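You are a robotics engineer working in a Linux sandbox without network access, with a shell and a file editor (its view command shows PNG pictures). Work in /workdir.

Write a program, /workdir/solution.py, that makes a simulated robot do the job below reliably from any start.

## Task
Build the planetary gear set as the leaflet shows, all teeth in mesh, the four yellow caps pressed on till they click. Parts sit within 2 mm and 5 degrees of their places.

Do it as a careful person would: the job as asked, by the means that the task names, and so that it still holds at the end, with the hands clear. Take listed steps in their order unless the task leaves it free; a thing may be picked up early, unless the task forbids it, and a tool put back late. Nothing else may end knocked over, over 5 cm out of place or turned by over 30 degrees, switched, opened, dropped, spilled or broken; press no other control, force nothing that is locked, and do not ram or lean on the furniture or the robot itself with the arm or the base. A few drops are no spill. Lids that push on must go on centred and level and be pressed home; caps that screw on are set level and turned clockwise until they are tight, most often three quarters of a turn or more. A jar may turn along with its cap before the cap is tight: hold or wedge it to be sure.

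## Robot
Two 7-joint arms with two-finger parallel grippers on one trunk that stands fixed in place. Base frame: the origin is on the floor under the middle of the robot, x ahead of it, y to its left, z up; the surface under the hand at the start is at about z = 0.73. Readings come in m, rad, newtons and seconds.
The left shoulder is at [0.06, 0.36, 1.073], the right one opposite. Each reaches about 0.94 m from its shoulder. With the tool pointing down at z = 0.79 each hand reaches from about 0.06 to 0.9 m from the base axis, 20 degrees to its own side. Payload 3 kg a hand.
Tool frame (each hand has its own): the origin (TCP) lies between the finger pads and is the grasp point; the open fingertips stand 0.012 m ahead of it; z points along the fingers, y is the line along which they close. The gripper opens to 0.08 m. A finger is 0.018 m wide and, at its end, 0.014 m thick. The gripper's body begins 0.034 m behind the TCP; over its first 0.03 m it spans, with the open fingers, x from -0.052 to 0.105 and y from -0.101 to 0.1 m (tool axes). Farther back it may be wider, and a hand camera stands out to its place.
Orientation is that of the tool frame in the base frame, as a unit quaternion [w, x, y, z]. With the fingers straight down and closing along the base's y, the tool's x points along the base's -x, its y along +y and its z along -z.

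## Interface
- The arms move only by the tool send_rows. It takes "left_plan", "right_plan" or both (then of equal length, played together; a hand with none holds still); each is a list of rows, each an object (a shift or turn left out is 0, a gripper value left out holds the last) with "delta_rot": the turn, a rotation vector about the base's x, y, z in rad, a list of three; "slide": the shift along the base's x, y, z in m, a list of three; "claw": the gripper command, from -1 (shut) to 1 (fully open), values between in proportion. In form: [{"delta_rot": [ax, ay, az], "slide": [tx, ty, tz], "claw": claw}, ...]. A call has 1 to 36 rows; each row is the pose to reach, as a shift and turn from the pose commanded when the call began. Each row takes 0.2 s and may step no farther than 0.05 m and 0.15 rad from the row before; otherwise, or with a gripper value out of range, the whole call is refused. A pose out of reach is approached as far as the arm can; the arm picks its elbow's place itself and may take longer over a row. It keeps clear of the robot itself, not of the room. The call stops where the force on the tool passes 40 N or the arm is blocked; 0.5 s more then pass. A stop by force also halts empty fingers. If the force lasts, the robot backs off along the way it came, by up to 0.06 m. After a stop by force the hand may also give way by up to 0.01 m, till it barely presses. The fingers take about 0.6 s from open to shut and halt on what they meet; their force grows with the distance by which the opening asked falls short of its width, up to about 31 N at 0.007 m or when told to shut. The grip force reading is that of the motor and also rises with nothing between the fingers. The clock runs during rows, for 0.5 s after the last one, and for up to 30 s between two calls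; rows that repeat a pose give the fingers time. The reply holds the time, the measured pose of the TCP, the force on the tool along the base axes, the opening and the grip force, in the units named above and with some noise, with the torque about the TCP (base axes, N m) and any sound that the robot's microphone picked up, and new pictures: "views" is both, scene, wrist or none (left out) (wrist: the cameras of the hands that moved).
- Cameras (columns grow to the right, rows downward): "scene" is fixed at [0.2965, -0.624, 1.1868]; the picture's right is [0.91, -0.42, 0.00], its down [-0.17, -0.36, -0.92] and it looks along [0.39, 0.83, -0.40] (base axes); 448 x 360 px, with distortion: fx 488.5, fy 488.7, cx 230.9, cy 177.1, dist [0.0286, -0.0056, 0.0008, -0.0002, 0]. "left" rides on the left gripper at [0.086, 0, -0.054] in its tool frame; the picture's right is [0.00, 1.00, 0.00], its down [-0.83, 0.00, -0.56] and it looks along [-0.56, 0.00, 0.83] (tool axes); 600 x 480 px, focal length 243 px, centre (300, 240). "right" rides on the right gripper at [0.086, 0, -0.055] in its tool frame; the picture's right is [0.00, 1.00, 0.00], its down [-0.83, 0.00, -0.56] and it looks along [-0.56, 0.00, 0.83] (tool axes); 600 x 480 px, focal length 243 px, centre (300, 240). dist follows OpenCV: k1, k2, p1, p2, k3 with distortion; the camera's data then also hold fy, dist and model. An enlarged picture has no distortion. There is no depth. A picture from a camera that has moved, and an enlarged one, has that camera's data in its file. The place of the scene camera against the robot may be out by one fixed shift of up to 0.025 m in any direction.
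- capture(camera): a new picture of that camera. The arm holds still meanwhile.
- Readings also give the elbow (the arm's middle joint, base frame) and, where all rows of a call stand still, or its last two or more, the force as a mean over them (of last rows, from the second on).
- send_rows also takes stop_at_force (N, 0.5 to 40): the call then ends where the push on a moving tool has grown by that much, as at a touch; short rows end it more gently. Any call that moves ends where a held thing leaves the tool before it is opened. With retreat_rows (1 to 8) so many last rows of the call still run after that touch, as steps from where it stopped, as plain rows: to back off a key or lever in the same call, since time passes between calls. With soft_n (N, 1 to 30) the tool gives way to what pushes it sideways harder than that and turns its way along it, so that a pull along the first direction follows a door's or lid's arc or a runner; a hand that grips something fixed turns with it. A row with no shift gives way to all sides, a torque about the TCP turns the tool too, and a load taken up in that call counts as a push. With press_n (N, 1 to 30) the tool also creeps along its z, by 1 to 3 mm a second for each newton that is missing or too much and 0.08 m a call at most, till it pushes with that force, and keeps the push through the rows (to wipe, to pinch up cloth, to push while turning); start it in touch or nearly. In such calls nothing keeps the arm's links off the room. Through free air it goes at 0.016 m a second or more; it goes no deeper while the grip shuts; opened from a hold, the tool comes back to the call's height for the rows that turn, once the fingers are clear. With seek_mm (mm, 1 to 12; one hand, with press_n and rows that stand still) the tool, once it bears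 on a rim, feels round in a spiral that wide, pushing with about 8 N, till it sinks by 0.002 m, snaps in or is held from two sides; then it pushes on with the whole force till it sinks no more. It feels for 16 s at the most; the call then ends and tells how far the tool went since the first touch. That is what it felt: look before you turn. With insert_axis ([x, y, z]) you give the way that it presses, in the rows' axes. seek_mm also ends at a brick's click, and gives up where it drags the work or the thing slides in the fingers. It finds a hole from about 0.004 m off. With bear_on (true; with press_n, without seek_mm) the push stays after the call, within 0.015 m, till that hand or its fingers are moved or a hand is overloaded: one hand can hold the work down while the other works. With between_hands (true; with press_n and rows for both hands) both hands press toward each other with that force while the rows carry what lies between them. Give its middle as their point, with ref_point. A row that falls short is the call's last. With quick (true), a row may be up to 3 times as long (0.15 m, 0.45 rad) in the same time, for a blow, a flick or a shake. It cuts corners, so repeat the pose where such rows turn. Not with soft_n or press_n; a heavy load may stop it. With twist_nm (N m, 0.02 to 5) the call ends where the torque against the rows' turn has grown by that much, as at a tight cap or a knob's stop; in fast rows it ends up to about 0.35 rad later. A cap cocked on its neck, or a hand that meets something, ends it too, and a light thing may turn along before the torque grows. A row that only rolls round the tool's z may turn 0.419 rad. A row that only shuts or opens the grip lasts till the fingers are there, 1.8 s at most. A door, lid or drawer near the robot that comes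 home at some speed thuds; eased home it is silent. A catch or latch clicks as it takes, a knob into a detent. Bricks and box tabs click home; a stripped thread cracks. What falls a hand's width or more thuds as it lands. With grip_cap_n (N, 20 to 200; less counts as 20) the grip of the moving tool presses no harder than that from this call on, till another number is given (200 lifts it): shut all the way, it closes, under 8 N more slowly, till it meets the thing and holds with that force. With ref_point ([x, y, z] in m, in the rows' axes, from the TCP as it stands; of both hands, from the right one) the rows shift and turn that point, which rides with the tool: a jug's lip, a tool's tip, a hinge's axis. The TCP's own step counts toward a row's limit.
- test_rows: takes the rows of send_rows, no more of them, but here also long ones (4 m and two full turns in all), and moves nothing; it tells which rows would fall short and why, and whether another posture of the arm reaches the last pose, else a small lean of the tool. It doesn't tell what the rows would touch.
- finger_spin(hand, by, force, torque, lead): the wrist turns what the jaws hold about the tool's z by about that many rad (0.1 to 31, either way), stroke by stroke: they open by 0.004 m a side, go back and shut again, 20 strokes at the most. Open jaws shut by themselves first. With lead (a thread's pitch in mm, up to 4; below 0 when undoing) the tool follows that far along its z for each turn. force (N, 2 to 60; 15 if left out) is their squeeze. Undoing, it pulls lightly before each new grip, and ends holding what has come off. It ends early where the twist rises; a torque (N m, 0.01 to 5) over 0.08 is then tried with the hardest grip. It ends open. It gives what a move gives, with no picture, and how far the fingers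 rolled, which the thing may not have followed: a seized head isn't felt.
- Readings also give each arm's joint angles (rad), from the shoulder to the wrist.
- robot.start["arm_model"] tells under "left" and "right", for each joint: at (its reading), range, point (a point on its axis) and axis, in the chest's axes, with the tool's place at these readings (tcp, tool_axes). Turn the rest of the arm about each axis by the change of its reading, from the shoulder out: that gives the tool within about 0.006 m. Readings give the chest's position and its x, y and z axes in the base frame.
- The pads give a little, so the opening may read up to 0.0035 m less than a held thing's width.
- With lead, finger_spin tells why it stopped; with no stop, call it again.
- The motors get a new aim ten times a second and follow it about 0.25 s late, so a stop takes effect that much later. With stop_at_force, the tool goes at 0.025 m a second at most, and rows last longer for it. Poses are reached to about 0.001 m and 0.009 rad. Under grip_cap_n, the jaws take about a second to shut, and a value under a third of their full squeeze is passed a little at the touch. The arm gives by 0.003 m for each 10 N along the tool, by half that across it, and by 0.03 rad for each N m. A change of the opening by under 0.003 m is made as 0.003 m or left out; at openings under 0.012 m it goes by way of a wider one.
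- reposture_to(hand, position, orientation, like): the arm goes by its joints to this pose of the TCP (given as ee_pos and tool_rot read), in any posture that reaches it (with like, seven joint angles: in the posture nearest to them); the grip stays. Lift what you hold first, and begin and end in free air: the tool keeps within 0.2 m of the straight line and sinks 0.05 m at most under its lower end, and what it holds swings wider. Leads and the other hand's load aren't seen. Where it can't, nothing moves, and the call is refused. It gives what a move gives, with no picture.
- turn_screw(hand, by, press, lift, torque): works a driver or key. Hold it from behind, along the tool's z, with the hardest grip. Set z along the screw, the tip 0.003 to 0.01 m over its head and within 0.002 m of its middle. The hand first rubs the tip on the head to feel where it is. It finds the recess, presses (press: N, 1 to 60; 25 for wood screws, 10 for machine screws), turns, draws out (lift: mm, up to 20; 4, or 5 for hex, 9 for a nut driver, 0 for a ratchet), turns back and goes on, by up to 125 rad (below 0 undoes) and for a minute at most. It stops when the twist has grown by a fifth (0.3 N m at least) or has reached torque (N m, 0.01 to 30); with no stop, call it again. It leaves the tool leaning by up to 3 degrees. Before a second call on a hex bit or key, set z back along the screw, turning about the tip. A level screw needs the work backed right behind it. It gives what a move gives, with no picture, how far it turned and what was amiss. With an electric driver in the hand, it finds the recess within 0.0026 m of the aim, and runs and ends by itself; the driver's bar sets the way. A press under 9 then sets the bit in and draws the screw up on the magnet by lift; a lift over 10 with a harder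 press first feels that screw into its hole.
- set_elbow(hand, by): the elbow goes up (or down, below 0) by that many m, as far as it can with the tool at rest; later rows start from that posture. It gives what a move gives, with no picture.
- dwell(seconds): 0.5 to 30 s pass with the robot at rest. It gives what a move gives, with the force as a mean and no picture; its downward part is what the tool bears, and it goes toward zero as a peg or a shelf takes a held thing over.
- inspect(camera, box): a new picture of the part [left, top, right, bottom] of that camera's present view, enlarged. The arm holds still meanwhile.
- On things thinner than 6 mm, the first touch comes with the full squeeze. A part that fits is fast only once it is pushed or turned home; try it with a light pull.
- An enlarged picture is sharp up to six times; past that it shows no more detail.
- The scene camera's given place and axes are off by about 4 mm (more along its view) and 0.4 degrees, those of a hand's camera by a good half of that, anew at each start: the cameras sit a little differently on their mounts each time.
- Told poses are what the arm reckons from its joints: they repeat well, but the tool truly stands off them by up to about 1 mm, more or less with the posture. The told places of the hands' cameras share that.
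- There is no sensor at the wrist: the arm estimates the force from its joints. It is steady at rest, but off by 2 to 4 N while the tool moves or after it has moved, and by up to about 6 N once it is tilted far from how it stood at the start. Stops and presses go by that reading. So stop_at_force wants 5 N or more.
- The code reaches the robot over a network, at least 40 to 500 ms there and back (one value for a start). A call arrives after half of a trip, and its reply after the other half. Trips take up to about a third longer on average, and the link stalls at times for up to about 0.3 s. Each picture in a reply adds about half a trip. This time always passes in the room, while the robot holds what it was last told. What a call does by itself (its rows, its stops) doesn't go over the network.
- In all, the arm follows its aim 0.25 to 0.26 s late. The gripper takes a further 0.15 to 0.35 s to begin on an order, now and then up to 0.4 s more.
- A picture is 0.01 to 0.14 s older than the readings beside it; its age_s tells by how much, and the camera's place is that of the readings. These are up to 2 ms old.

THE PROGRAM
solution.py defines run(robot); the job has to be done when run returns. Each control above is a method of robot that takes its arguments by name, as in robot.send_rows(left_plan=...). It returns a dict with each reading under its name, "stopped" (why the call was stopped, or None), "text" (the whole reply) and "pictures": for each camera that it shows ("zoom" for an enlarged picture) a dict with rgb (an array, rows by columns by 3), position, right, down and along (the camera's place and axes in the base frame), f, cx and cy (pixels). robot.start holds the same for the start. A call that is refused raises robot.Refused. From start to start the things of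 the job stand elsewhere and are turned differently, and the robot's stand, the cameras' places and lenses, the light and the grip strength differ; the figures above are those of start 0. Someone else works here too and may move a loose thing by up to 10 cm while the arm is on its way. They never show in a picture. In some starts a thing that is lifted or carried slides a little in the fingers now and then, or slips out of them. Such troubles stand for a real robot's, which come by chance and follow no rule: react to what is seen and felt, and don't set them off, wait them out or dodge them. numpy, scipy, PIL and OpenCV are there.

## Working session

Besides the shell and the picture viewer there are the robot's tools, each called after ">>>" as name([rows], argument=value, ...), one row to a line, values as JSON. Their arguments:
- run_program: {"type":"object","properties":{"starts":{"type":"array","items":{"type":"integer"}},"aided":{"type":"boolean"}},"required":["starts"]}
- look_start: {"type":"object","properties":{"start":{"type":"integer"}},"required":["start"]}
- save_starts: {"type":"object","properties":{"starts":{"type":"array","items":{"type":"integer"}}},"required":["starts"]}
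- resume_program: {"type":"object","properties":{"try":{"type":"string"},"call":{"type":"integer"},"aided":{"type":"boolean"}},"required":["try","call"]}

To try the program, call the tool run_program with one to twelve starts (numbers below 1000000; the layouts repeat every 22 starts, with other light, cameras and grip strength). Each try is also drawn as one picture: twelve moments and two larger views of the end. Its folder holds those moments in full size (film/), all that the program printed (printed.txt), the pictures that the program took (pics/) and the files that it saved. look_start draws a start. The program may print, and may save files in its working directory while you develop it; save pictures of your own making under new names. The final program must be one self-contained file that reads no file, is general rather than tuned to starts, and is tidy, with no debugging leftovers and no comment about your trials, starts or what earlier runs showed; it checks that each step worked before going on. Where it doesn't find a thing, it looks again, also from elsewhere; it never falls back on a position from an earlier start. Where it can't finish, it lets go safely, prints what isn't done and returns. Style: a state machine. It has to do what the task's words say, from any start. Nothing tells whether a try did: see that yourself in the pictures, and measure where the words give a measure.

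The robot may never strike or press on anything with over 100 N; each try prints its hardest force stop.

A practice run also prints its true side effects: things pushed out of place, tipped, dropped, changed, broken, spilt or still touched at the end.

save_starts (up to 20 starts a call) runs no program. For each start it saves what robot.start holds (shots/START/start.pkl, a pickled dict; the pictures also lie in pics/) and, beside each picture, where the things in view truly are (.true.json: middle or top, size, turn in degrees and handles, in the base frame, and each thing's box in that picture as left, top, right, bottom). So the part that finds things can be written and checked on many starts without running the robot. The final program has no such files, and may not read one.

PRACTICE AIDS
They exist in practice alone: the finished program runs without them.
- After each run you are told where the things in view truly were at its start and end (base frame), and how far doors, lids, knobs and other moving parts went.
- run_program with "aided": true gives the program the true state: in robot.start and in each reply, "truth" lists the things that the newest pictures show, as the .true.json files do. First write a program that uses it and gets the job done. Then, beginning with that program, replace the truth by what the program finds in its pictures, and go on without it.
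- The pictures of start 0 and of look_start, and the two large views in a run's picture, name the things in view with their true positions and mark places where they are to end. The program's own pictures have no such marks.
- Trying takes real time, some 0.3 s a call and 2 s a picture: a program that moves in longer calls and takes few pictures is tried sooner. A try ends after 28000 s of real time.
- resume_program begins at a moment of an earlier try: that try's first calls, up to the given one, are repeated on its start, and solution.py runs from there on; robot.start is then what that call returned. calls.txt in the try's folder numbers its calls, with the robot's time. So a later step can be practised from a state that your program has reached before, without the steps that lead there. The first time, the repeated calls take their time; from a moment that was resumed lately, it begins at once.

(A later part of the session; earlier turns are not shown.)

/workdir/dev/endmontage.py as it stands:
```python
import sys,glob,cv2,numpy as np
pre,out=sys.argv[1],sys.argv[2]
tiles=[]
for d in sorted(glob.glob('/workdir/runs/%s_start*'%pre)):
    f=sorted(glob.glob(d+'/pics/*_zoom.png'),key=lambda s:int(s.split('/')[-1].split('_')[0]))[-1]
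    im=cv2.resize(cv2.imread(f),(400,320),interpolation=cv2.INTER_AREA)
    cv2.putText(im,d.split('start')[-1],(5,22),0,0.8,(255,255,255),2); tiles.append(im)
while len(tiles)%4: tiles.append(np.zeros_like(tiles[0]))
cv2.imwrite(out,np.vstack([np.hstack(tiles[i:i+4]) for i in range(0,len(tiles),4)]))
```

View /workdir/dev/end045.png

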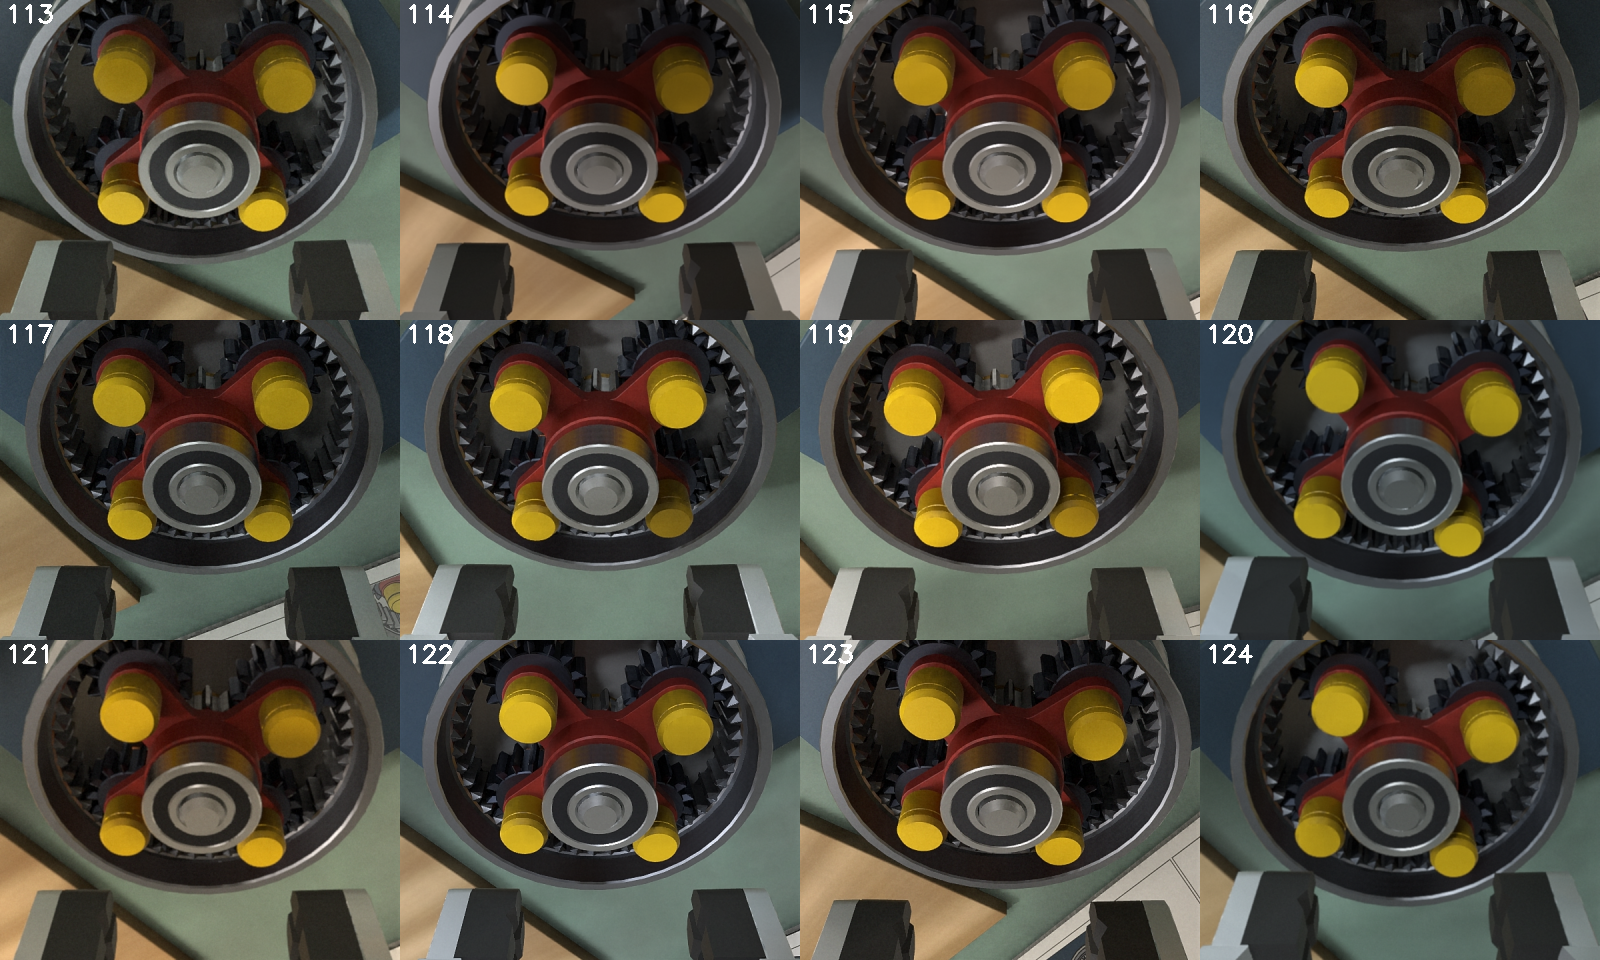

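>>> run_program(starts=[125,126,127,128,129,130,131,132,133,134])

```text
start 125: the program ran to its end; ended at 710 s after 506 calls; force stops 0; side effects: none; picture: runs/046_start125/film.png
truly, at the start (base frame, m): planet carrier middle [0.653, 0.057, 0.77], turned 86.0 degrees; thrust ring middle [0.59, 0.24, 0.749], turned -90.0 degrees; sun gear middle [0.527, 0.346, 0.751], turned 63.0 degrees; ring gear middle [0.726, 0.406, 0.754], turned 150.0 degrees; carrier plate middle [0.69, 0.247, 0.746], turned -80.0 degrees; pilot bearing middle [0.557, 0.418, 0.744], turned 30.0 degrees; flanged bush middle [0.571, -0.082, 0.748], turned 126.0 degrees; planet gear middle [0.532, -0.194, 0.743], turned -129.0 degrees; flanged bush middle [0.546, -0.131, 0.748], turned -128.0 degrees; planet gear middle [0.774, -0.057, 0.746], turned 80.0 degrees; flanged bush middle [0.615, -0.183, 0.748], turned -178.0 degrees; planet gear middle [0.726, -0.197, 0.746], turned 167.0 degrees; flanged bush middle [0.691, -0.318, 0.739], turned -30.0 degrees; planet gear middle [0.713, -0.124, 0.746], turned 135.0 degrees; retaining cap middle [0.667, -0.161, 0.745], turned 119.0 degrees; retaining cap middle [0.558, -0.317, 0.736], turned 12.0 degrees
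truly, at the end (base frame, m): planet carrier middle [0.653, 0.057, 0.77], turned 86.0 degrees; thrust ring middle [0.653, 0.057, 0.764], turned -121.0 degrees; sun gear middle [0.653, 0.058, 0.781], turned -6.0 degrees; ring gear middle [0.653, 0.058, 0.777], turned 103.0 degrees; carrier plate middle [0.653, 0.058, 0.788], turned -94.0 degrees; pilot bearing middle [0.653, 0.057, 0.802], turned -20.0 degrees; flanged bush middle [0.683, 0.055, 0.771], turned 127.0 degrees; planet gear middle [0.623, 0.06, 0.773], turned -145.0 degrees; flanged bush middle [0.651, 0.028, 0.771], turned -85.0 degrees; planet gear middle [0.651, 0.028, 0.773], turned 124.0 degrees; flanged bush middle [0.655, 0.087, 0.771], turned -118.0 degrees; planet gear middle [0.683, 0.056, 0.773], turned 166.0 degrees; planet gear middle [0.655, 0.087, 0.773], turned -106.0 degrees; retaining cap middle [0.683, 0.055, 0.792], turned 104.0 degrees; retaining cap middle [0.623, 0.059, 0.792], turned 96.0 degrees; retaining cap middle [0.655, 0.087, 0.792], turned 86.0 degrees
The thrust ring is in place.
The sun gear is in place.
The bush is in place.
The bush is in place.
The bush is in place.
The bush is in place.
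The planet gear is in place.
The planet gear is in place.
The planet gear is in place.
The planet gear is in place.
The ring gear is in place.
The carrier plate is in place.
The cap is in place.
The cap is in place.
The cap is in place.
The cap is in place.
The pilot bearing is in place.
The gear set is built.

start 126: the program ran to its end; ended at 866 s after 479 calls; force stops 0; side effects: none; picture: runs/046_start126/film.png
truly, at the start (base frame, m): planet carrier middle [0.609, 0.011, 0.77], turned 88.0 degrees; thrust ring middle [0.59, 0.195, 0.749], turned -92.0 degrees; sun gear middle [0.55, 0.418, 0.754], turned -112.0 degrees; ring gear middle [0.716, 0.391, 0.754], turned 21.0 degrees; carrier plate middle [0.729, 0.187, 0.746], turned 50.0 degrees; pilot bearing middle [0.536, 0.334, 0.741], turned 120.0 degrees; flanged bush middle [0.544, -0.118, 0.748], turned -169.0 degrees; planet gear middle [0.622, -0.223, 0.746], turned -56.0 degrees; flanged bush middle [0.679, -0.276, 0.748], turned -23.0 degrees; planet gear middle [0.682, -0.198, 0.746], turned -157.0 degrees; flanged bush middle [0.53, -0.229, 0.739], turned -81.0 degrees; planet gear middle [0.784, -0.195, 0.745], turned -98.0 degrees; flanged bush middle [0.707, -0.351, 0.748], turned -17.0 degrees; planet gear middle [0.768, -0.353, 0.746], turned 67.0 degrees; retaining cap middle [0.548, -0.159, 0.745], turned -71.0 degrees; retaining cap middle [0.546, -0.368, 0.736], turned -144.0 degrees
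truly, at the end (base frame, m): planet carrier middle [0.609, 0.011, 0.77], turned 88.0 degrees; thrust ring middle [0.609, 0.011, 0.764], turned -124.0 degrees; sun gear middle [0.609, 0.011, 0.781], turned -157.0 degrees; ring gear middle [0.609, 0.012, 0.777], turned -18.0 degrees; carrier plate middle [0.609, 0.012, 0.788], turned -2.0 degrees; pilot bearing middle [0.609, 0.011, 0.802], turned 79.0 degrees; flanged bush middle [0.639, 0.01, 0.771], turned 177.0 degrees; planet gear middle [0.61, 0.041, 0.773], turned 48.0 degrees; flanged bush middle [0.61, 0.041, 0.771], turned 43.0 degrees; planet gear middle [0.639, 0.01, 0.773], turned -169.0 degrees; flanged bush middle [0.579, 0.012, 0.771], turned -42.0 degrees; planet gear middle [0.579, 0.012, 0.773], turned -19.0 degrees; flanged bush middle [0.608, -0.018, 0.771], turned 50.0 degrees; planet gear middle [0.608, -0.018, 0.773], turned 149.0 degrees; retaining cap middle [0.608, -0.019, 0.792], turned -5.0 degrees; retaining cap middle [0.579, 0.012, 0.792], turned -57.0 degrees
The thrust ring is in place.
The sun gear is in place.
The bush is in place.
The bush is in place.
The bush is in place.
The bush is in place.
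The planet gear is in place.
The planet gear is in place.
The planet gear is in place.
The planet gear is in place.
The ring gear is in place.
The carrier plate is in place.
The cap is in place.
The cap is in place.
The cap is in place.
The cap is in place.
The pilot bearing is in place.
The gear set is built.

start 127: the program ran to its end; ended at 800 s after 557 calls; force stops 0; side effects: none; picture: runs/046_start127/film.png
truly, at the start (base frame, m): planet carrier middle [0.67, 0.085, 0.77], turned -90.0 degrees; thrust ring middle [0.64, 0.24, 0.749], turned -90.0 degrees; sun gear middle [0.653, 0.376, 0.754], turned -175.0 degrees; ring gear middle [0.831, 0.444, 0.751], turned -84.0 degrees; carrier plate middle [0.791, 0.218, 0.746], turned 2.0 degrees; pilot bearing middle [0.802, 0.312, 0.744], turned 12.0 degrees; flanged bush middle [0.622, -0.328, 0.738], turned 4.0 degrees; planet gear middle [0.74, -0.029, 0.744], turned -116.0 degrees; flanged bush middle [0.779, -0.233, 0.748], turned -81.0 degrees; planet gear middle [0.741, -0.148, 0.746], turned 100.0 degrees; flanged bush middle [0.697, -0.193, 0.748], turned -96.0 degrees; planet gear middle [0.838, -0.194, 0.743], turned 67.0 degrees; flanged bush middle [0.595, -0.081, 0.748], turned 107.0 degrees; planet gear middle [0.601, -0.165, 0.746], turned 177.0 degrees; retaining cap middle [0.805, -0.277, 0.745], turned 30.0 degrees; retaining cap middle [0.801, -0.007, 0.736], turned -180.0 degrees
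truly, at the end (base frame, m): planet carrier middle [0.67, 0.085, 0.77], turned -90.0 degrees; thrust ring middle [0.67, 0.085, 0.764], turned -129.0 degrees; sun gear middle [0.67, 0.085, 0.781], turned 134.0 degrees; ring gear middle [0.67, 0.086, 0.777], turned -131.0 degrees; carrier plate middle [0.67, 0.085, 0.788], turned -1.0 degrees; pilot bearing middle [0.67, 0.085, 0.802], turned -23.0 degrees; planet gear middle [0.67, 0.115, 0.773], turned -102.0 degrees; planet gear middle [0.7, 0.085, 0.773], turned 91.0 degrees; planet gear middle [0.64, 0.086, 0.773], turned 91.0 degrees; flanged bush middle [0.67, 0.055, 0.771], turned 143.0 degrees; planet gear middle [0.67, 0.056, 0.773], turned -129.0 degrees; retaining cap middle [0.7, 0.085, 0.792], turned 29.0 degrees; retaining cap middle [0.64, 0.085, 0.792], turned -36.0 degrees; retaining cap middle [0.67, 0.055, 0.792], turned 141.0 degrees; retaining cap middle [0.67, 0.115, 0.792], turned 158.0 degrees; yellow test lead middle [0.703, -0.38, 0.733]
The thrust ring is in place.
The sun gear is in place.
The bush is in place.
The bush is in place.
The bush is in place.
The bush is in place.
The planet gear is in place.
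The planet gear is in place.
The planet gear is in place.
The planet gear is in place.
The ring gear is in place.
The carrier plate is in place.
The cap is in place.
The cap is in place.
The cap is in place.
The cap is in place.
The pilot bearing is in place.
The gear set is built.

start 128: the program ran to its end; ended at 789 s after 551 calls; force stops 0; side effects: none; picture: runs/046_start128/film.png
truly, at the start (base frame, m): planet carrier middle [0.62, 0.185, 0.77], turned -90.0 degrees; thrust ring middle [0.59, 0.34, 0.749], turned -90.0 degrees; sun gear middle [0.527, 0.324, 0.751], turned 143.0 degrees; ring gear middle [0.788, 0.483, 0.753], turned -124.0 degrees; carrier plate middle [0.726, 0.33, 0.746], turned -33.0 degrees; pilot bearing middle [0.572, 0.547, 0.744], turned 85.0 degrees; flanged bush middle [0.629, -0.038, 0.748], turned 77.0 degrees; planet gear middle [0.548, -0.076, 0.746], turned 178.0 degrees; flanged bush middle [0.69, -0.229, 0.738], turned -177.0 degrees; planet gear middle [0.786, 0.047, 0.743], turned -137.0 degrees; flanged bush middle [0.791, -0.121, 0.743], turned -149.0 degrees; planet gear middle [0.687, -0.098, 0.746], turned -70.0 degrees; flanged bush middle [0.63, -0.127, 0.748], turned -179.0 degrees; planet gear middle [0.534, -0.138, 0.743], turned 15.0 degrees; retaining cap middle [0.673, 0.079, 0.736], turned -176.0 degrees; retaining cap middle [0.648, -0.17, 0.745], turned 57.0 degrees
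truly, at the end (base frame, m): planet carrier middle [0.62, 0.185, 0.77], turned -90.0 degrees; thrust ring middle [0.62, 0.185, 0.764], turned -127.0 degrees; sun gear middle [0.62, 0.185, 0.781], turned 111.0 degrees; ring gear middle [0.62, 0.185, 0.777], turned -155.0 degrees; carrier plate middle [0.62, 0.185, 0.788], turned -90.0 degrees; pilot bearing middle [0.62, 0.185, 0.802], turned 25.0 degrees; flanged bush middle [0.62, 0.155, 0.771], turned 45.0 degrees; planet gear middle [0.62, 0.155, 0.773], turned 130.0 degrees; planet gear middle [0.62, 0.215, 0.773], turned 53.0 degrees; flanged bush middle [0.62, 0.215, 0.771], turned 167.0 degrees; planet gear middle [0.65, 0.185, 0.773], turned -37.0 degrees; planet gear middle [0.59, 0.185, 0.773], turned 14.0 degrees; retaining cap middle [0.62, 0.215, 0.792], turned -7.0 degrees; retaining cap middle [0.62, 0.155, 0.792], turned 129.0 degrees; retaining cap middle [0.59, 0.185, 0.792], turned -147.0 degrees; retaining cap middle [0.65, 0.185, 0.792], turned 54.0 degrees
The thrust ring is in place.
The sun gear is in place.
The bush is in place.
The bush is in place.
The bush is in place.
The bush is in place.
The planet gear is in place.
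The planet gear is in place.
Trouble: stopped in row 5 (left hand): the held thing left the tool; the commanded pose is now the measured one
The planet gear is in place.
The planet gear is in place.
The ring gear is in place.
The carrier plate is in place.
The cap is in place.
The cap is in place.
The cap is in place.
The cap is in place.
The pilot bearing is in place.
The gear set is built.

start 129: the program ran to its end; ended at 947 s after 501 calls; force stops 0; side effects: none; picture: runs/046_start129/film.png
truly, at the start (base frame, m): planet carrier middle [0.67, 0.212, 0.77], turned -175.0 degrees; thrust ring middle [0.59, 0.34, 0.749], turned -90.0 degrees; sun gear middle [0.79, 0.518, 0.751], turned -41.0 degrees; ring gear middle [0.678, 0.526, 0.754], turned -95.0 degrees; carrier plate middle [0.719, 0.387, 0.746], turned -40.0 degrees; pilot bearing middle [0.55, 0.499, 0.744], turned -29.0 degrees; flanged bush middle [0.626, -0.221, 0.743], turned -60.0 degrees; planet gear middle [0.524, -0.1, 0.742], turned 111.0 degrees; flanged bush middle [0.619, 0.019, 0.748], turned 50.0 degrees; planet gear middle [0.755, -0.19, 0.746], turned -98.0 degrees; flanged bush middle [0.766, -0.09, 0.748], turned 127.0 degrees; planet gear middle [0.706, 0.014, 0.746], turned -111.0 degrees; flanged bush middle [0.63, -0.092, 0.748], turned 93.0 degrees; planet gear middle [0.586, -0.094, 0.746], turned -94.0 degrees; retaining cap middle [0.788, -0.024, 0.736], turned -113.0 degrees; retaining cap middle [0.544, -0.147, 0.745], turned 0.0 degrees
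truly, at the end (base frame, m): planet carrier middle [0.67, 0.212, 0.77], turned -175.0 degrees; thrust ring middle [0.67, 0.212, 0.764], turned -134.0 degrees; sun gear middle [0.67, 0.212, 0.781], turned -86.0 degrees; ring gear middle [0.67, 0.212, 0.777], turned -141.0 degrees; carrier plate middle [0.67, 0.212, 0.788], turned -85.0 degrees; pilot bearing middle [0.67, 0.212, 0.802], turned -83.0 degrees; planet gear middle [0.64, 0.209, 0.773], turned 122.0 degrees; flanged bush middle [0.7, 0.215, 0.771], turned 68.0 degrees; planet gear middle [0.673, 0.182, 0.773], turned -44.0 degrees; flanged bush middle [0.667, 0.242, 0.771], turned 97.0 degrees; planet gear middle [0.7, 0.215, 0.773], turned -82.0 degrees; flanged bush middle [0.673, 0.182, 0.771], turned 52.0 degrees; planet gear middle [0.667, 0.242, 0.773], turned -122.0 degrees; retaining cap middle [0.667, 0.242, 0.792], turned -25.0 degrees; retaining cap middle [0.64, 0.209, 0.792], turned 36.0 degrees; retaining cap middle [0.7, 0.215, 0.792], turned -147.0 degrees
The thrust ring is in place.
The sun gear is in place.
The bush is in place.
The bush is in place.
The bush is in place.
The bush is in place.
The planet gear is in place.
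The planet gear is in place.
The planet gear is in place.
The planet gear is in place.
The ring gear is in place.
The carrier plate is in place.
The cap is in place.
The cap is in place.
The cap is in place.
The cap is in place.
The pilot bearing is in place.
The gear set is built.

start 130: the program ran to its end; ended at 716 s after 494 calls; force stops 0; side effects: none; picture: runs/046_start130/film.png
truly, at the start (base frame, m): planet carrier middle [0.601, 0.136, 0.77], turned -172.0 degrees; thrust ring middle [0.59, 0.29, 0.749], turned -90.0 degrees; sun gear middle [0.523, 0.303, 0.75], turned 140.0 degrees; ring gear middle [0.787, 0.498, 0.751], turned 75.0 degrees; carrier plate middle [0.728, 0.343, 0.746], turned 85.0 degrees; pilot bearing middle [0.556, 0.412, 0.744], turned -62.0 degrees; flanged bush middle [0.765, -0.1, 0.748], turned 165.0 degrees; planet gear middle [0.703, -0.244, 0.746], turned 127.0 degrees; flanged bush middle [0.726, -0.097, 0.748], turned -124.0 degrees; planet gear middle [0.612, -0.015, 0.746], turned 145.0 degrees; flanged bush middle [0.775, -0.029, 0.748], turned 153.0 degrees; planet gear middle [0.53, -0.109, 0.742], turned -33.0 degrees; flanged bush middle [0.617, -0.175, 0.748], turned 100.0 degrees; planet gear middle [0.622, -0.265, 0.742], turned -90.0 degrees; retaining cap middle [0.63, -0.21, 0.745], turned -122.0 degrees; retaining cap middle [0.696, 0.03, 0.736], turned 45.0 degrees
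truly, at the end (base frame, m): planet carrier middle [0.601, 0.136, 0.77], turned -172.0 degrees; thrust ring middle [0.601, 0.136, 0.764], turned -120.0 degrees; sun gear middle [0.601, 0.136, 0.781], turned 106.0 degrees; ring gear middle [0.602, 0.137, 0.777], turned 22.0 degrees; carrier plate middle [0.601, 0.136, 0.788], turned 98.0 degrees; pilot bearing middle [0.601, 0.136, 0.802], turned -101.0 degrees; flanged bush middle [0.571, 0.132, 0.771], turned 166.0 degrees; planet gear middle [0.631, 0.14, 0.773], turned 142.0 degrees; flanged bush middle [0.605, 0.107, 0.771], turned -65.0 degrees; planet gear middle [0.606, 0.107, 0.773], turned 131.0 degrees; flanged bush middle [0.597, 0.166, 0.771], turned 117.0 degrees; planet gear middle [0.572, 0.132, 0.773], turned -15.0 degrees; flanged bush middle [0.631, 0.14, 0.771], turned 103.0 degrees; planet gear middle [0.597, 0.166, 0.773], turned -78.0 degrees; retaining cap middle [0.597, 0.166, 0.792], turned -40.0 degrees; retaining cap middle [0.571, 0.132, 0.792], turned -35.0 degrees
The thrust ring is in place.
The sun gear is in place.
The bush is in place.
The bush is in place.
The bush is in place.
The bush is in place.
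The planet gear is in place.
The planet gear is in place.
The planet gear is in place.
The planet gear is in place.
The ring gear is in place.
Trouble: the carrier plate has left the fingers
The carrier plate is in place.
The cap is in place.
The cap is in place.
The cap is in place.
The cap is in place.
The pilot bearing is in place.
The gear set is built.

start 131: the program ran to its end; ended at 831 s after 532 calls; force stops 0; side effects: none; picture: runs/046_start131/film.png
truly, at the start (base frame, m): planet carrier middle [0.577, 0.177, 0.77], turned -179.0 degrees; thrust ring middle [0.589, 0.312, 0.749], turned -94.0 degrees; sun gear middle [0.527, 0.319, 0.751], turned -168.0 degrees; ring gear middle [0.794, 0.496, 0.752], turned -71.0 degrees; carrier plate middle [0.701, 0.299, 0.746], turned 91.0 degrees; pilot bearing middle [0.592, 0.407, 0.744], turned 35.0 degrees; flanged bush middle [0.513, -0.186, 0.738], turned 80.0 degrees; planet gear middle [0.581, 0.072, 0.742], turned 178.0 degrees; flanged bush middle [0.747, -0.055, 0.748], turned 26.0 degrees; planet gear middle [0.584, -0.214, 0.744], turned -178.0 degrees; flanged bush middle [0.616, -0.129, 0.748], turned -7.0 degrees; planet gear middle [0.789, 0.098, 0.737], turned -101.0 degrees; flanged bush middle [0.692, -0.066, 0.748], turned -1.0 degrees; planet gear middle [0.523, -0.06, 0.743], turned 35.0 degrees; retaining cap middle [0.79, -0.146, 0.736], turned -120.0 degrees; retaining cap middle [0.663, 0.046, 0.745], turned 66.0 degrees
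truly, at the end (base frame, m): planet carrier middle [0.577, 0.177, 0.77], turned -179.0 degrees; thrust ring middle [0.577, 0.177, 0.764], turned -153.0 degrees; sun gear middle [0.577, 0.177, 0.781], turned 162.0 degrees; ring gear middle [0.577, 0.177, 0.777], turned -123.0 degrees; carrier plate middle [0.577, 0.177, 0.788], turned 91.0 degrees; pilot bearing middle [0.577, 0.177, 0.802], turned -11.0 degrees; flanged bush middle [0.547, 0.177, 0.771], turned 133.0 degrees; planet gear middle [0.577, 0.148, 0.773], turned 152.0 degrees; flanged bush middle [0.577, 0.148, 0.771], turned -18.0 degrees; planet gear middle [0.547, 0.177, 0.773], turned 85.0 degrees; flanged bush middle [0.577, 0.207, 0.771], turned -43.0 degrees; planet gear middle [0.607, 0.178, 0.773], turned -94.0 degrees; flanged bush middle [0.607, 0.178, 0.771], turned 18.0 degrees; planet gear middle [0.577, 0.207, 0.773], turned -56.0 degrees; retaining cap middle [0.576, 0.207, 0.792], turned 154.0 degrees; retaining cap middle [0.577, 0.147, 0.792], turned 13.0 degrees
The thrust ring is in place.
The sun gear is in place.
The bush is in place.
The bush is in place.
The bush is in place.
The bush is in place.
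The planet gear is in place.
The planet gear is in place.
The planet gear is in place.
The planet gear is in place.
The ring gear is in place.
The carrier plate is in place.
The cap is in place.
The cap is in place.
The cap is in place.
The cap is in place.
The pilot bearing is in place.
The gear set is built.

start 132: the program ran to its end; ended at 767 s after 536 calls; force stops 0; side effects: none; picture: runs/046_start132/film.png
truly, at the start (base frame, m): planet carrier middle [0.707, 0.18, 0.77], turned -84.0 degrees; thrust ring middle [0.636, 0.339, 0.749], turned -87.0 degrees; sun gear middle [0.605, 0.587, 0.75], turned 36.0 degrees; ring gear middle [0.786, 0.506, 0.754], turned 96.0 degrees; carrier plate middle [0.792, 0.345, 0.746], turned 98.0 degrees; pilot bearing middle [0.577, 0.516, 0.744], turned 129.0 degrees; flanged bush middle [0.821, 0.04, 0.748], turned 78.0 degrees; planet gear middle [0.627, 0.059, 0.746], turned -87.0 degrees; flanged bush middle [0.672, -0.07, 0.748], turned 6.0 degrees; planet gear middle [0.827, -0.017, 0.746], turned 111.0 degrees; flanged bush middle [0.576, -0.116, 0.739], turned -18.0 degrees; planet gear middle [0.811, -0.12, 0.746], turned -20.0 degrees; flanged bush middle [0.74, -0.219, 0.739], turned 175.0 degrees; planet gear middle [0.76, 0.07, 0.744], turned -171.0 degrees; retaining cap middle [0.752, -0.022, 0.745], turned 95.0 degrees; retaining cap middle [0.763, -0.149, 0.745], turned -30.0 degrees
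truly, at the end (base frame, m): planet carrier middle [0.707, 0.18, 0.77], turned -84.0 degrees; thrust ring middle [0.707, 0.18, 0.764], turned -120.0 degrees; sun gear middle [0.707, 0.18, 0.781], turned -90.0 degrees; ring gear middle [0.708, 0.181, 0.777], turned 50.0 degrees; carrier plate middle [0.707, 0.18, 0.788], turned 96.0 degrees; pilot bearing middle [0.707, 0.18, 0.802], turned 75.0 degrees; flanged bush middle [0.71, 0.15, 0.771], turned 178.0 degrees; planet gear middle [0.711, 0.151, 0.773], turned 171.0 degrees; flanged bush middle [0.737, 0.184, 0.771], turned 34.0 degrees; planet gear middle [0.737, 0.184, 0.773], turned 158.0 degrees; flanged bush middle [0.704, 0.21, 0.771], turned -74.0 degrees; planet gear middle [0.704, 0.209, 0.773], turned -40.0 degrees; flanged bush middle [0.677, 0.177, 0.771], turned 138.0 degrees; planet gear middle [0.677, 0.177, 0.773], turned 102.0 degrees; retaining cap middle [0.737, 0.183, 0.792], turned 125.0 degrees; retaining cap middle [0.71, 0.15, 0.792], turned -45.0 degrees
The thrust ring is in place.
The sun gear is in place.
The bush is in place.
The bush is in place.
The bush is in place.
The bush is in place.
Trouble: stopped in row 14 (right hand): the held thing left the tool; the commanded pose is now the measured one
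The planet gear is in place.
The planet gear is in place.
The planet gear is in place.
The planet gear is in place.
The ring gear is in place.
The carrier plate is in place.
The cap is in place.
The cap is in place.
The cap is in place.
The cap is in place.
The pilot bearing is in place.
The gear set is built.

start 133: the program ran to its end; ended at 838 s after 585 calls; force stops 0; side effects: none; picture: runs/046_start133/film.png
truly, at the start (base frame, m): planet carrier middle [0.67, 0.085, 0.77], turned -90.0 degrees; thrust ring middle [0.641, 0.241, 0.749], turned -89.0 degrees; sun gear middle [0.715, 0.192, 0.75], turned 103.0 degrees; ring gear middle [0.811, 0.421, 0.754], turned 1.0 degrees; carrier plate middle [0.804, 0.292, 0.746], turned -100.0 degrees; pilot bearing middle [0.583, 0.393, 0.742], turned -57.0 degrees; flanged bush middle [0.822, -0.269, 0.748], turned 14.0 degrees; planet gear middle [0.579, -0.098, 0.742], turned 127.0 degrees; flanged bush middle [0.792, -0.057, 0.748], turned 2.0 degrees; planet gear middle [0.576, -0.251, 0.742], turned -105.0 degrees; flanged bush middle [0.758, -0.226, 0.748], turned -166.0 degrees; planet gear middle [0.591, -0.028, 0.743], turned 83.0 degrees; flanged bush middle [0.827, -0.155, 0.748], turned 27.0 degrees; planet gear middle [0.723, -0.299, 0.746], turned -104.0 degrees; retaining cap middle [0.605, -0.339, 0.736], turned -59.0 degrees; retaining cap middle [0.757, -0.077, 0.745], turned -36.0 degrees
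truly, at the end (base frame, m): planet carrier middle [0.67, 0.085, 0.77], turned -90.0 degrees; thrust ring middle [0.67, 0.085, 0.764], turned -129.0 degrees; sun gear middle [0.67, 0.085, 0.781], turned 137.0 degrees; ring gear middle [0.67, 0.085, 0.777], turned -50.0 degrees; carrier plate middle [0.67, 0.085, 0.788], turned -180.0 degrees; pilot bearing middle [0.67, 0.085, 0.802], turned -79.0 degrees; flanged bush middle [0.64, 0.085, 0.771], turned 14.0 degrees; planet gear middle [0.64, 0.085, 0.773], turned 137.0 degrees; flanged bush middle [0.67, 0.055, 0.771], turned 55.0 degrees; planet gear middle [0.67, 0.055, 0.773], turned -27.0 degrees; flanged bush middle [0.7, 0.085, 0.771], turned -162.0 degrees; planet gear middle [0.67, 0.115, 0.773], turned 76.0 degrees; flanged bush middle [0.67, 0.115, 0.771], turned 87.0 degrees; planet gear middle [0.7, 0.085, 0.773], turned -90.0 degrees; retaining cap middle [0.67, 0.115, 0.792], turned -73.0 degrees; retaining cap middle [0.7, 0.085, 0.792], turned -57.0 degrees
The thrust ring is in place.
The sun gear is in place.
The bush is in place.
The bush is in place.
The bush is in place.
The bush is in place.
The planet gear is in place.
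The planet gear is in place.
The planet gear is in place.
The planet gear is in place.
The ring gear is in place.
The carrier plate is in place.
The cap is in place.
The cap is in place.
The cap is in place.
The cap is in place.
The pilot bearing is in place.
The gear set is built.

start 134: the program ran to its end; ended at 760 s after 497 calls; force stops 0; side effects: none; picture: runs/046_start134/film.png
truly, at the start (base frame, m): planet carrier middle [0.67, 0.035, 0.77], turned -90.0 degrees; thrust ring middle [0.636, 0.2, 0.749], turned -92.0 degrees; sun gear middle [0.834, 0.158, 0.751], turned -71.0 degrees; ring gear middle [0.75, 0.363, 0.754], turned -92.0 degrees; carrier plate middle [0.71, 0.221, 0.746], turned -171.0 degrees; pilot bearing middle [0.605, 0.295, 0.744], turned 174.0 degrees; flanged bush middle [0.68, -0.248, 0.748], turned -102.0 degrees; planet gear middle [0.577, -0.135, 0.742], turned -108.0 degrees; flanged bush middle [0.587, -0.27, 0.748], turned -170.0 degrees; planet gear middle [0.818, -0.242, 0.746], turned 105.0 degrees; flanged bush middle [0.714, -0.144, 0.748], turned 102.0 degrees; planet gear middle [0.742, -0.366, 0.741], turned 35.0 degrees; flanged bush middle [0.679, -0.308, 0.748], turned -115.0 degrees; planet gear middle [0.577, -0.193, 0.743], turned 129.0 degrees; retaining cap middle [0.821, -0.198, 0.745], turned -2.0 degrees; retaining cap middle [0.677, -0.106, 0.745], turned -34.0 degrees
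truly, at the end (base frame, m): planet carrier middle [0.67, 0.035, 0.77], turned -90.0 degrees; thrust ring middle [0.67, 0.035, 0.764], turned -122.0 degrees; sun gear middle [0.67, 0.035, 0.781], turned -160.0 degrees; ring gear middle [0.67, 0.036, 0.777], turned -131.0 degrees; carrier plate middle [0.67, 0.035, 0.788], turned 180.0 degrees; pilot bearing middle [0.67, 0.035, 0.802], turned 168.0 degrees; planet gear middle [0.64, 0.036, 0.773], turned -115.0 degrees; planet gear middle [0.7, 0.036, 0.773], turned 68.0 degrees; flanged bush middle [0.7, 0.035, 0.771], turned 105.0 degrees; planet gear middle [0.67, 0.006, 0.773], turned 26.0 degrees; planet gear middle [0.67, 0.065, 0.773], turned -127.0 degrees; retaining cap middle [0.7, 0.035, 0.792], turned -12.0 degrees; retaining cap middle [0.67, 0.005, 0.792], turned 15.0 degrees; retaining cap middle [0.64, 0.035, 0.792], turned -67.0 degrees; retaining cap middle [0.67, 0.065, 0.792], turned -171.0 degrees; yellow test lead middle [0.703, -0.43, 0.733]
The thrust ring is in place.
The sun gear is in place.
The bush is in place.
The bush is in place.
The bush is in place.
The bush is in place.
Trouble: stopped in row 6 (right hand): the held thing left the tool; the commanded pose is now the measured one
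The planet gear is in place.
The planet gear is in place.
The planet gear is in place.
The planet gear is in place.
The ring gear is in place.
The carrier plate is in place.
The cap is in place.
The cap is in place.
The cap is in place.
The cap is in place.
The pilot bearing is in place.
The gear set is built.
```

```bash
cd /workdir && python3 dev/endmontage.py 046 /workdir/dev/end046.png; md5sum solution.py backup/final_045.py runs/046_start134/solution.py; grep -c "Trouble" runs/04[56]_start*/printed.txt | grep -v ":0"; grep -l "Stuck" runs/04[56]_start*/printed.txt
```

```text
a4728d1c41b54843a34d0e7553827238  solution.py
a4728d1c41b54843a34d0e7553827238  backup/final_045.py
a4728d1c41b54843a34d0e7553827238  runs/046_start134/solution.py
runs/045_start117/printed.txt:1
runs/045_start118/printed.txt:1
runs/045_start119/printed.txt:1
runs/045_start120/printed.txt:1
runs/045_start121/printed.txt:1
runs/046_start128/printed.txt:1
runs/046_start130/printed.txt:1
runs/046_start132/printed.txt:1
runs/046_start134/printed.txt:1
```

View /workdir/dev/end046.png

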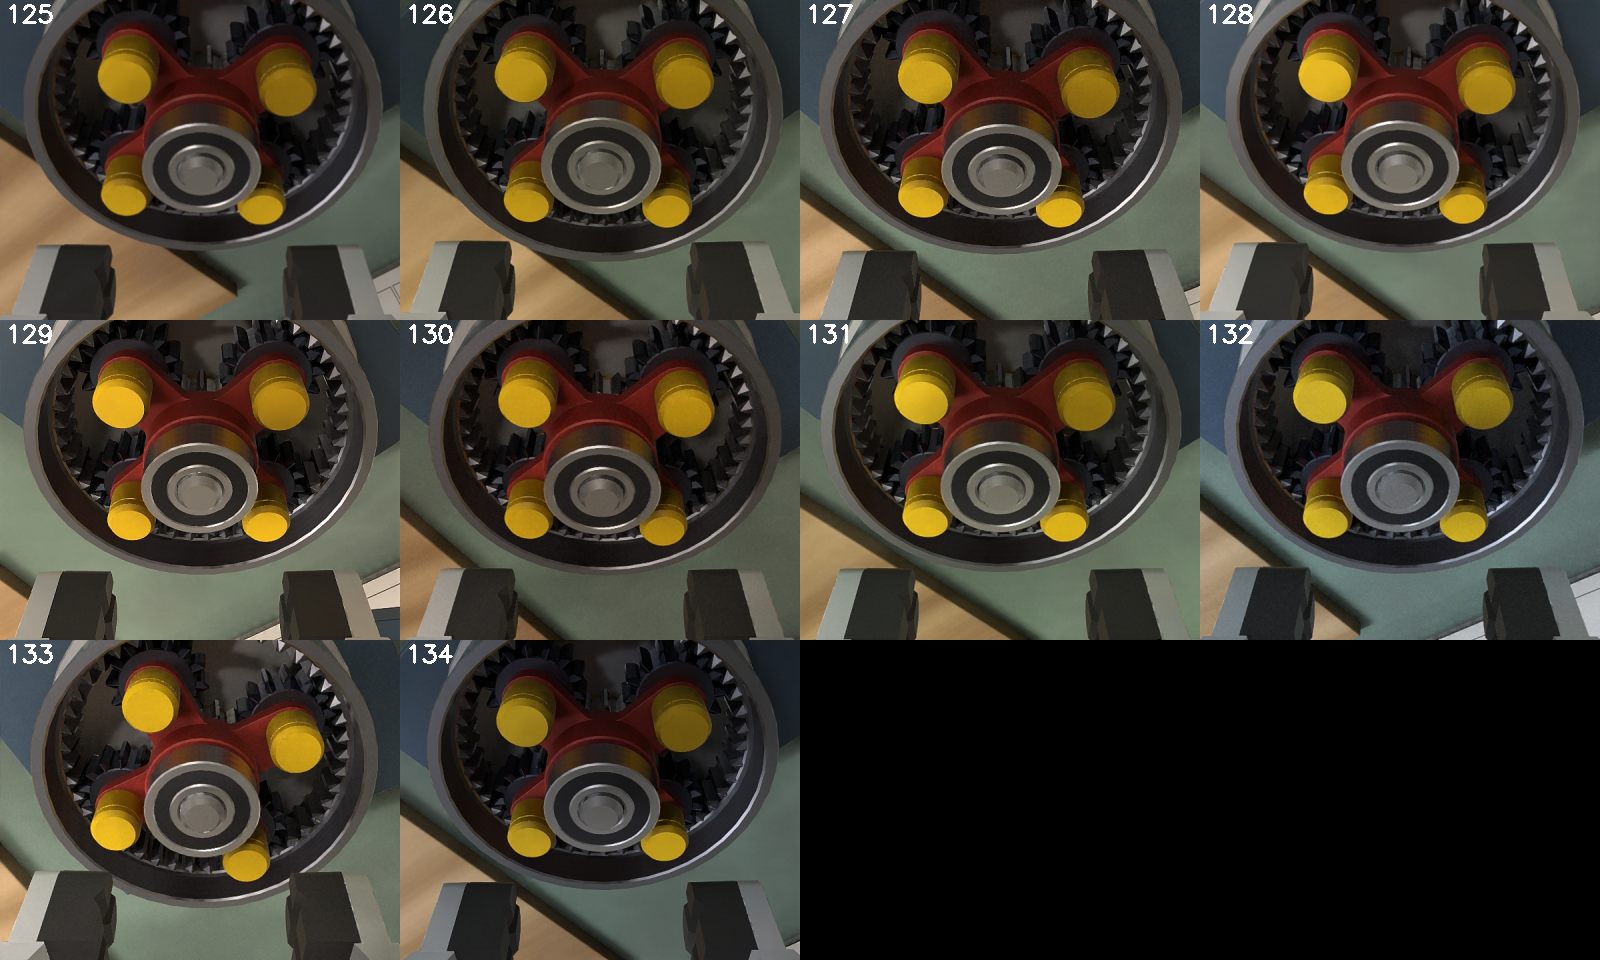

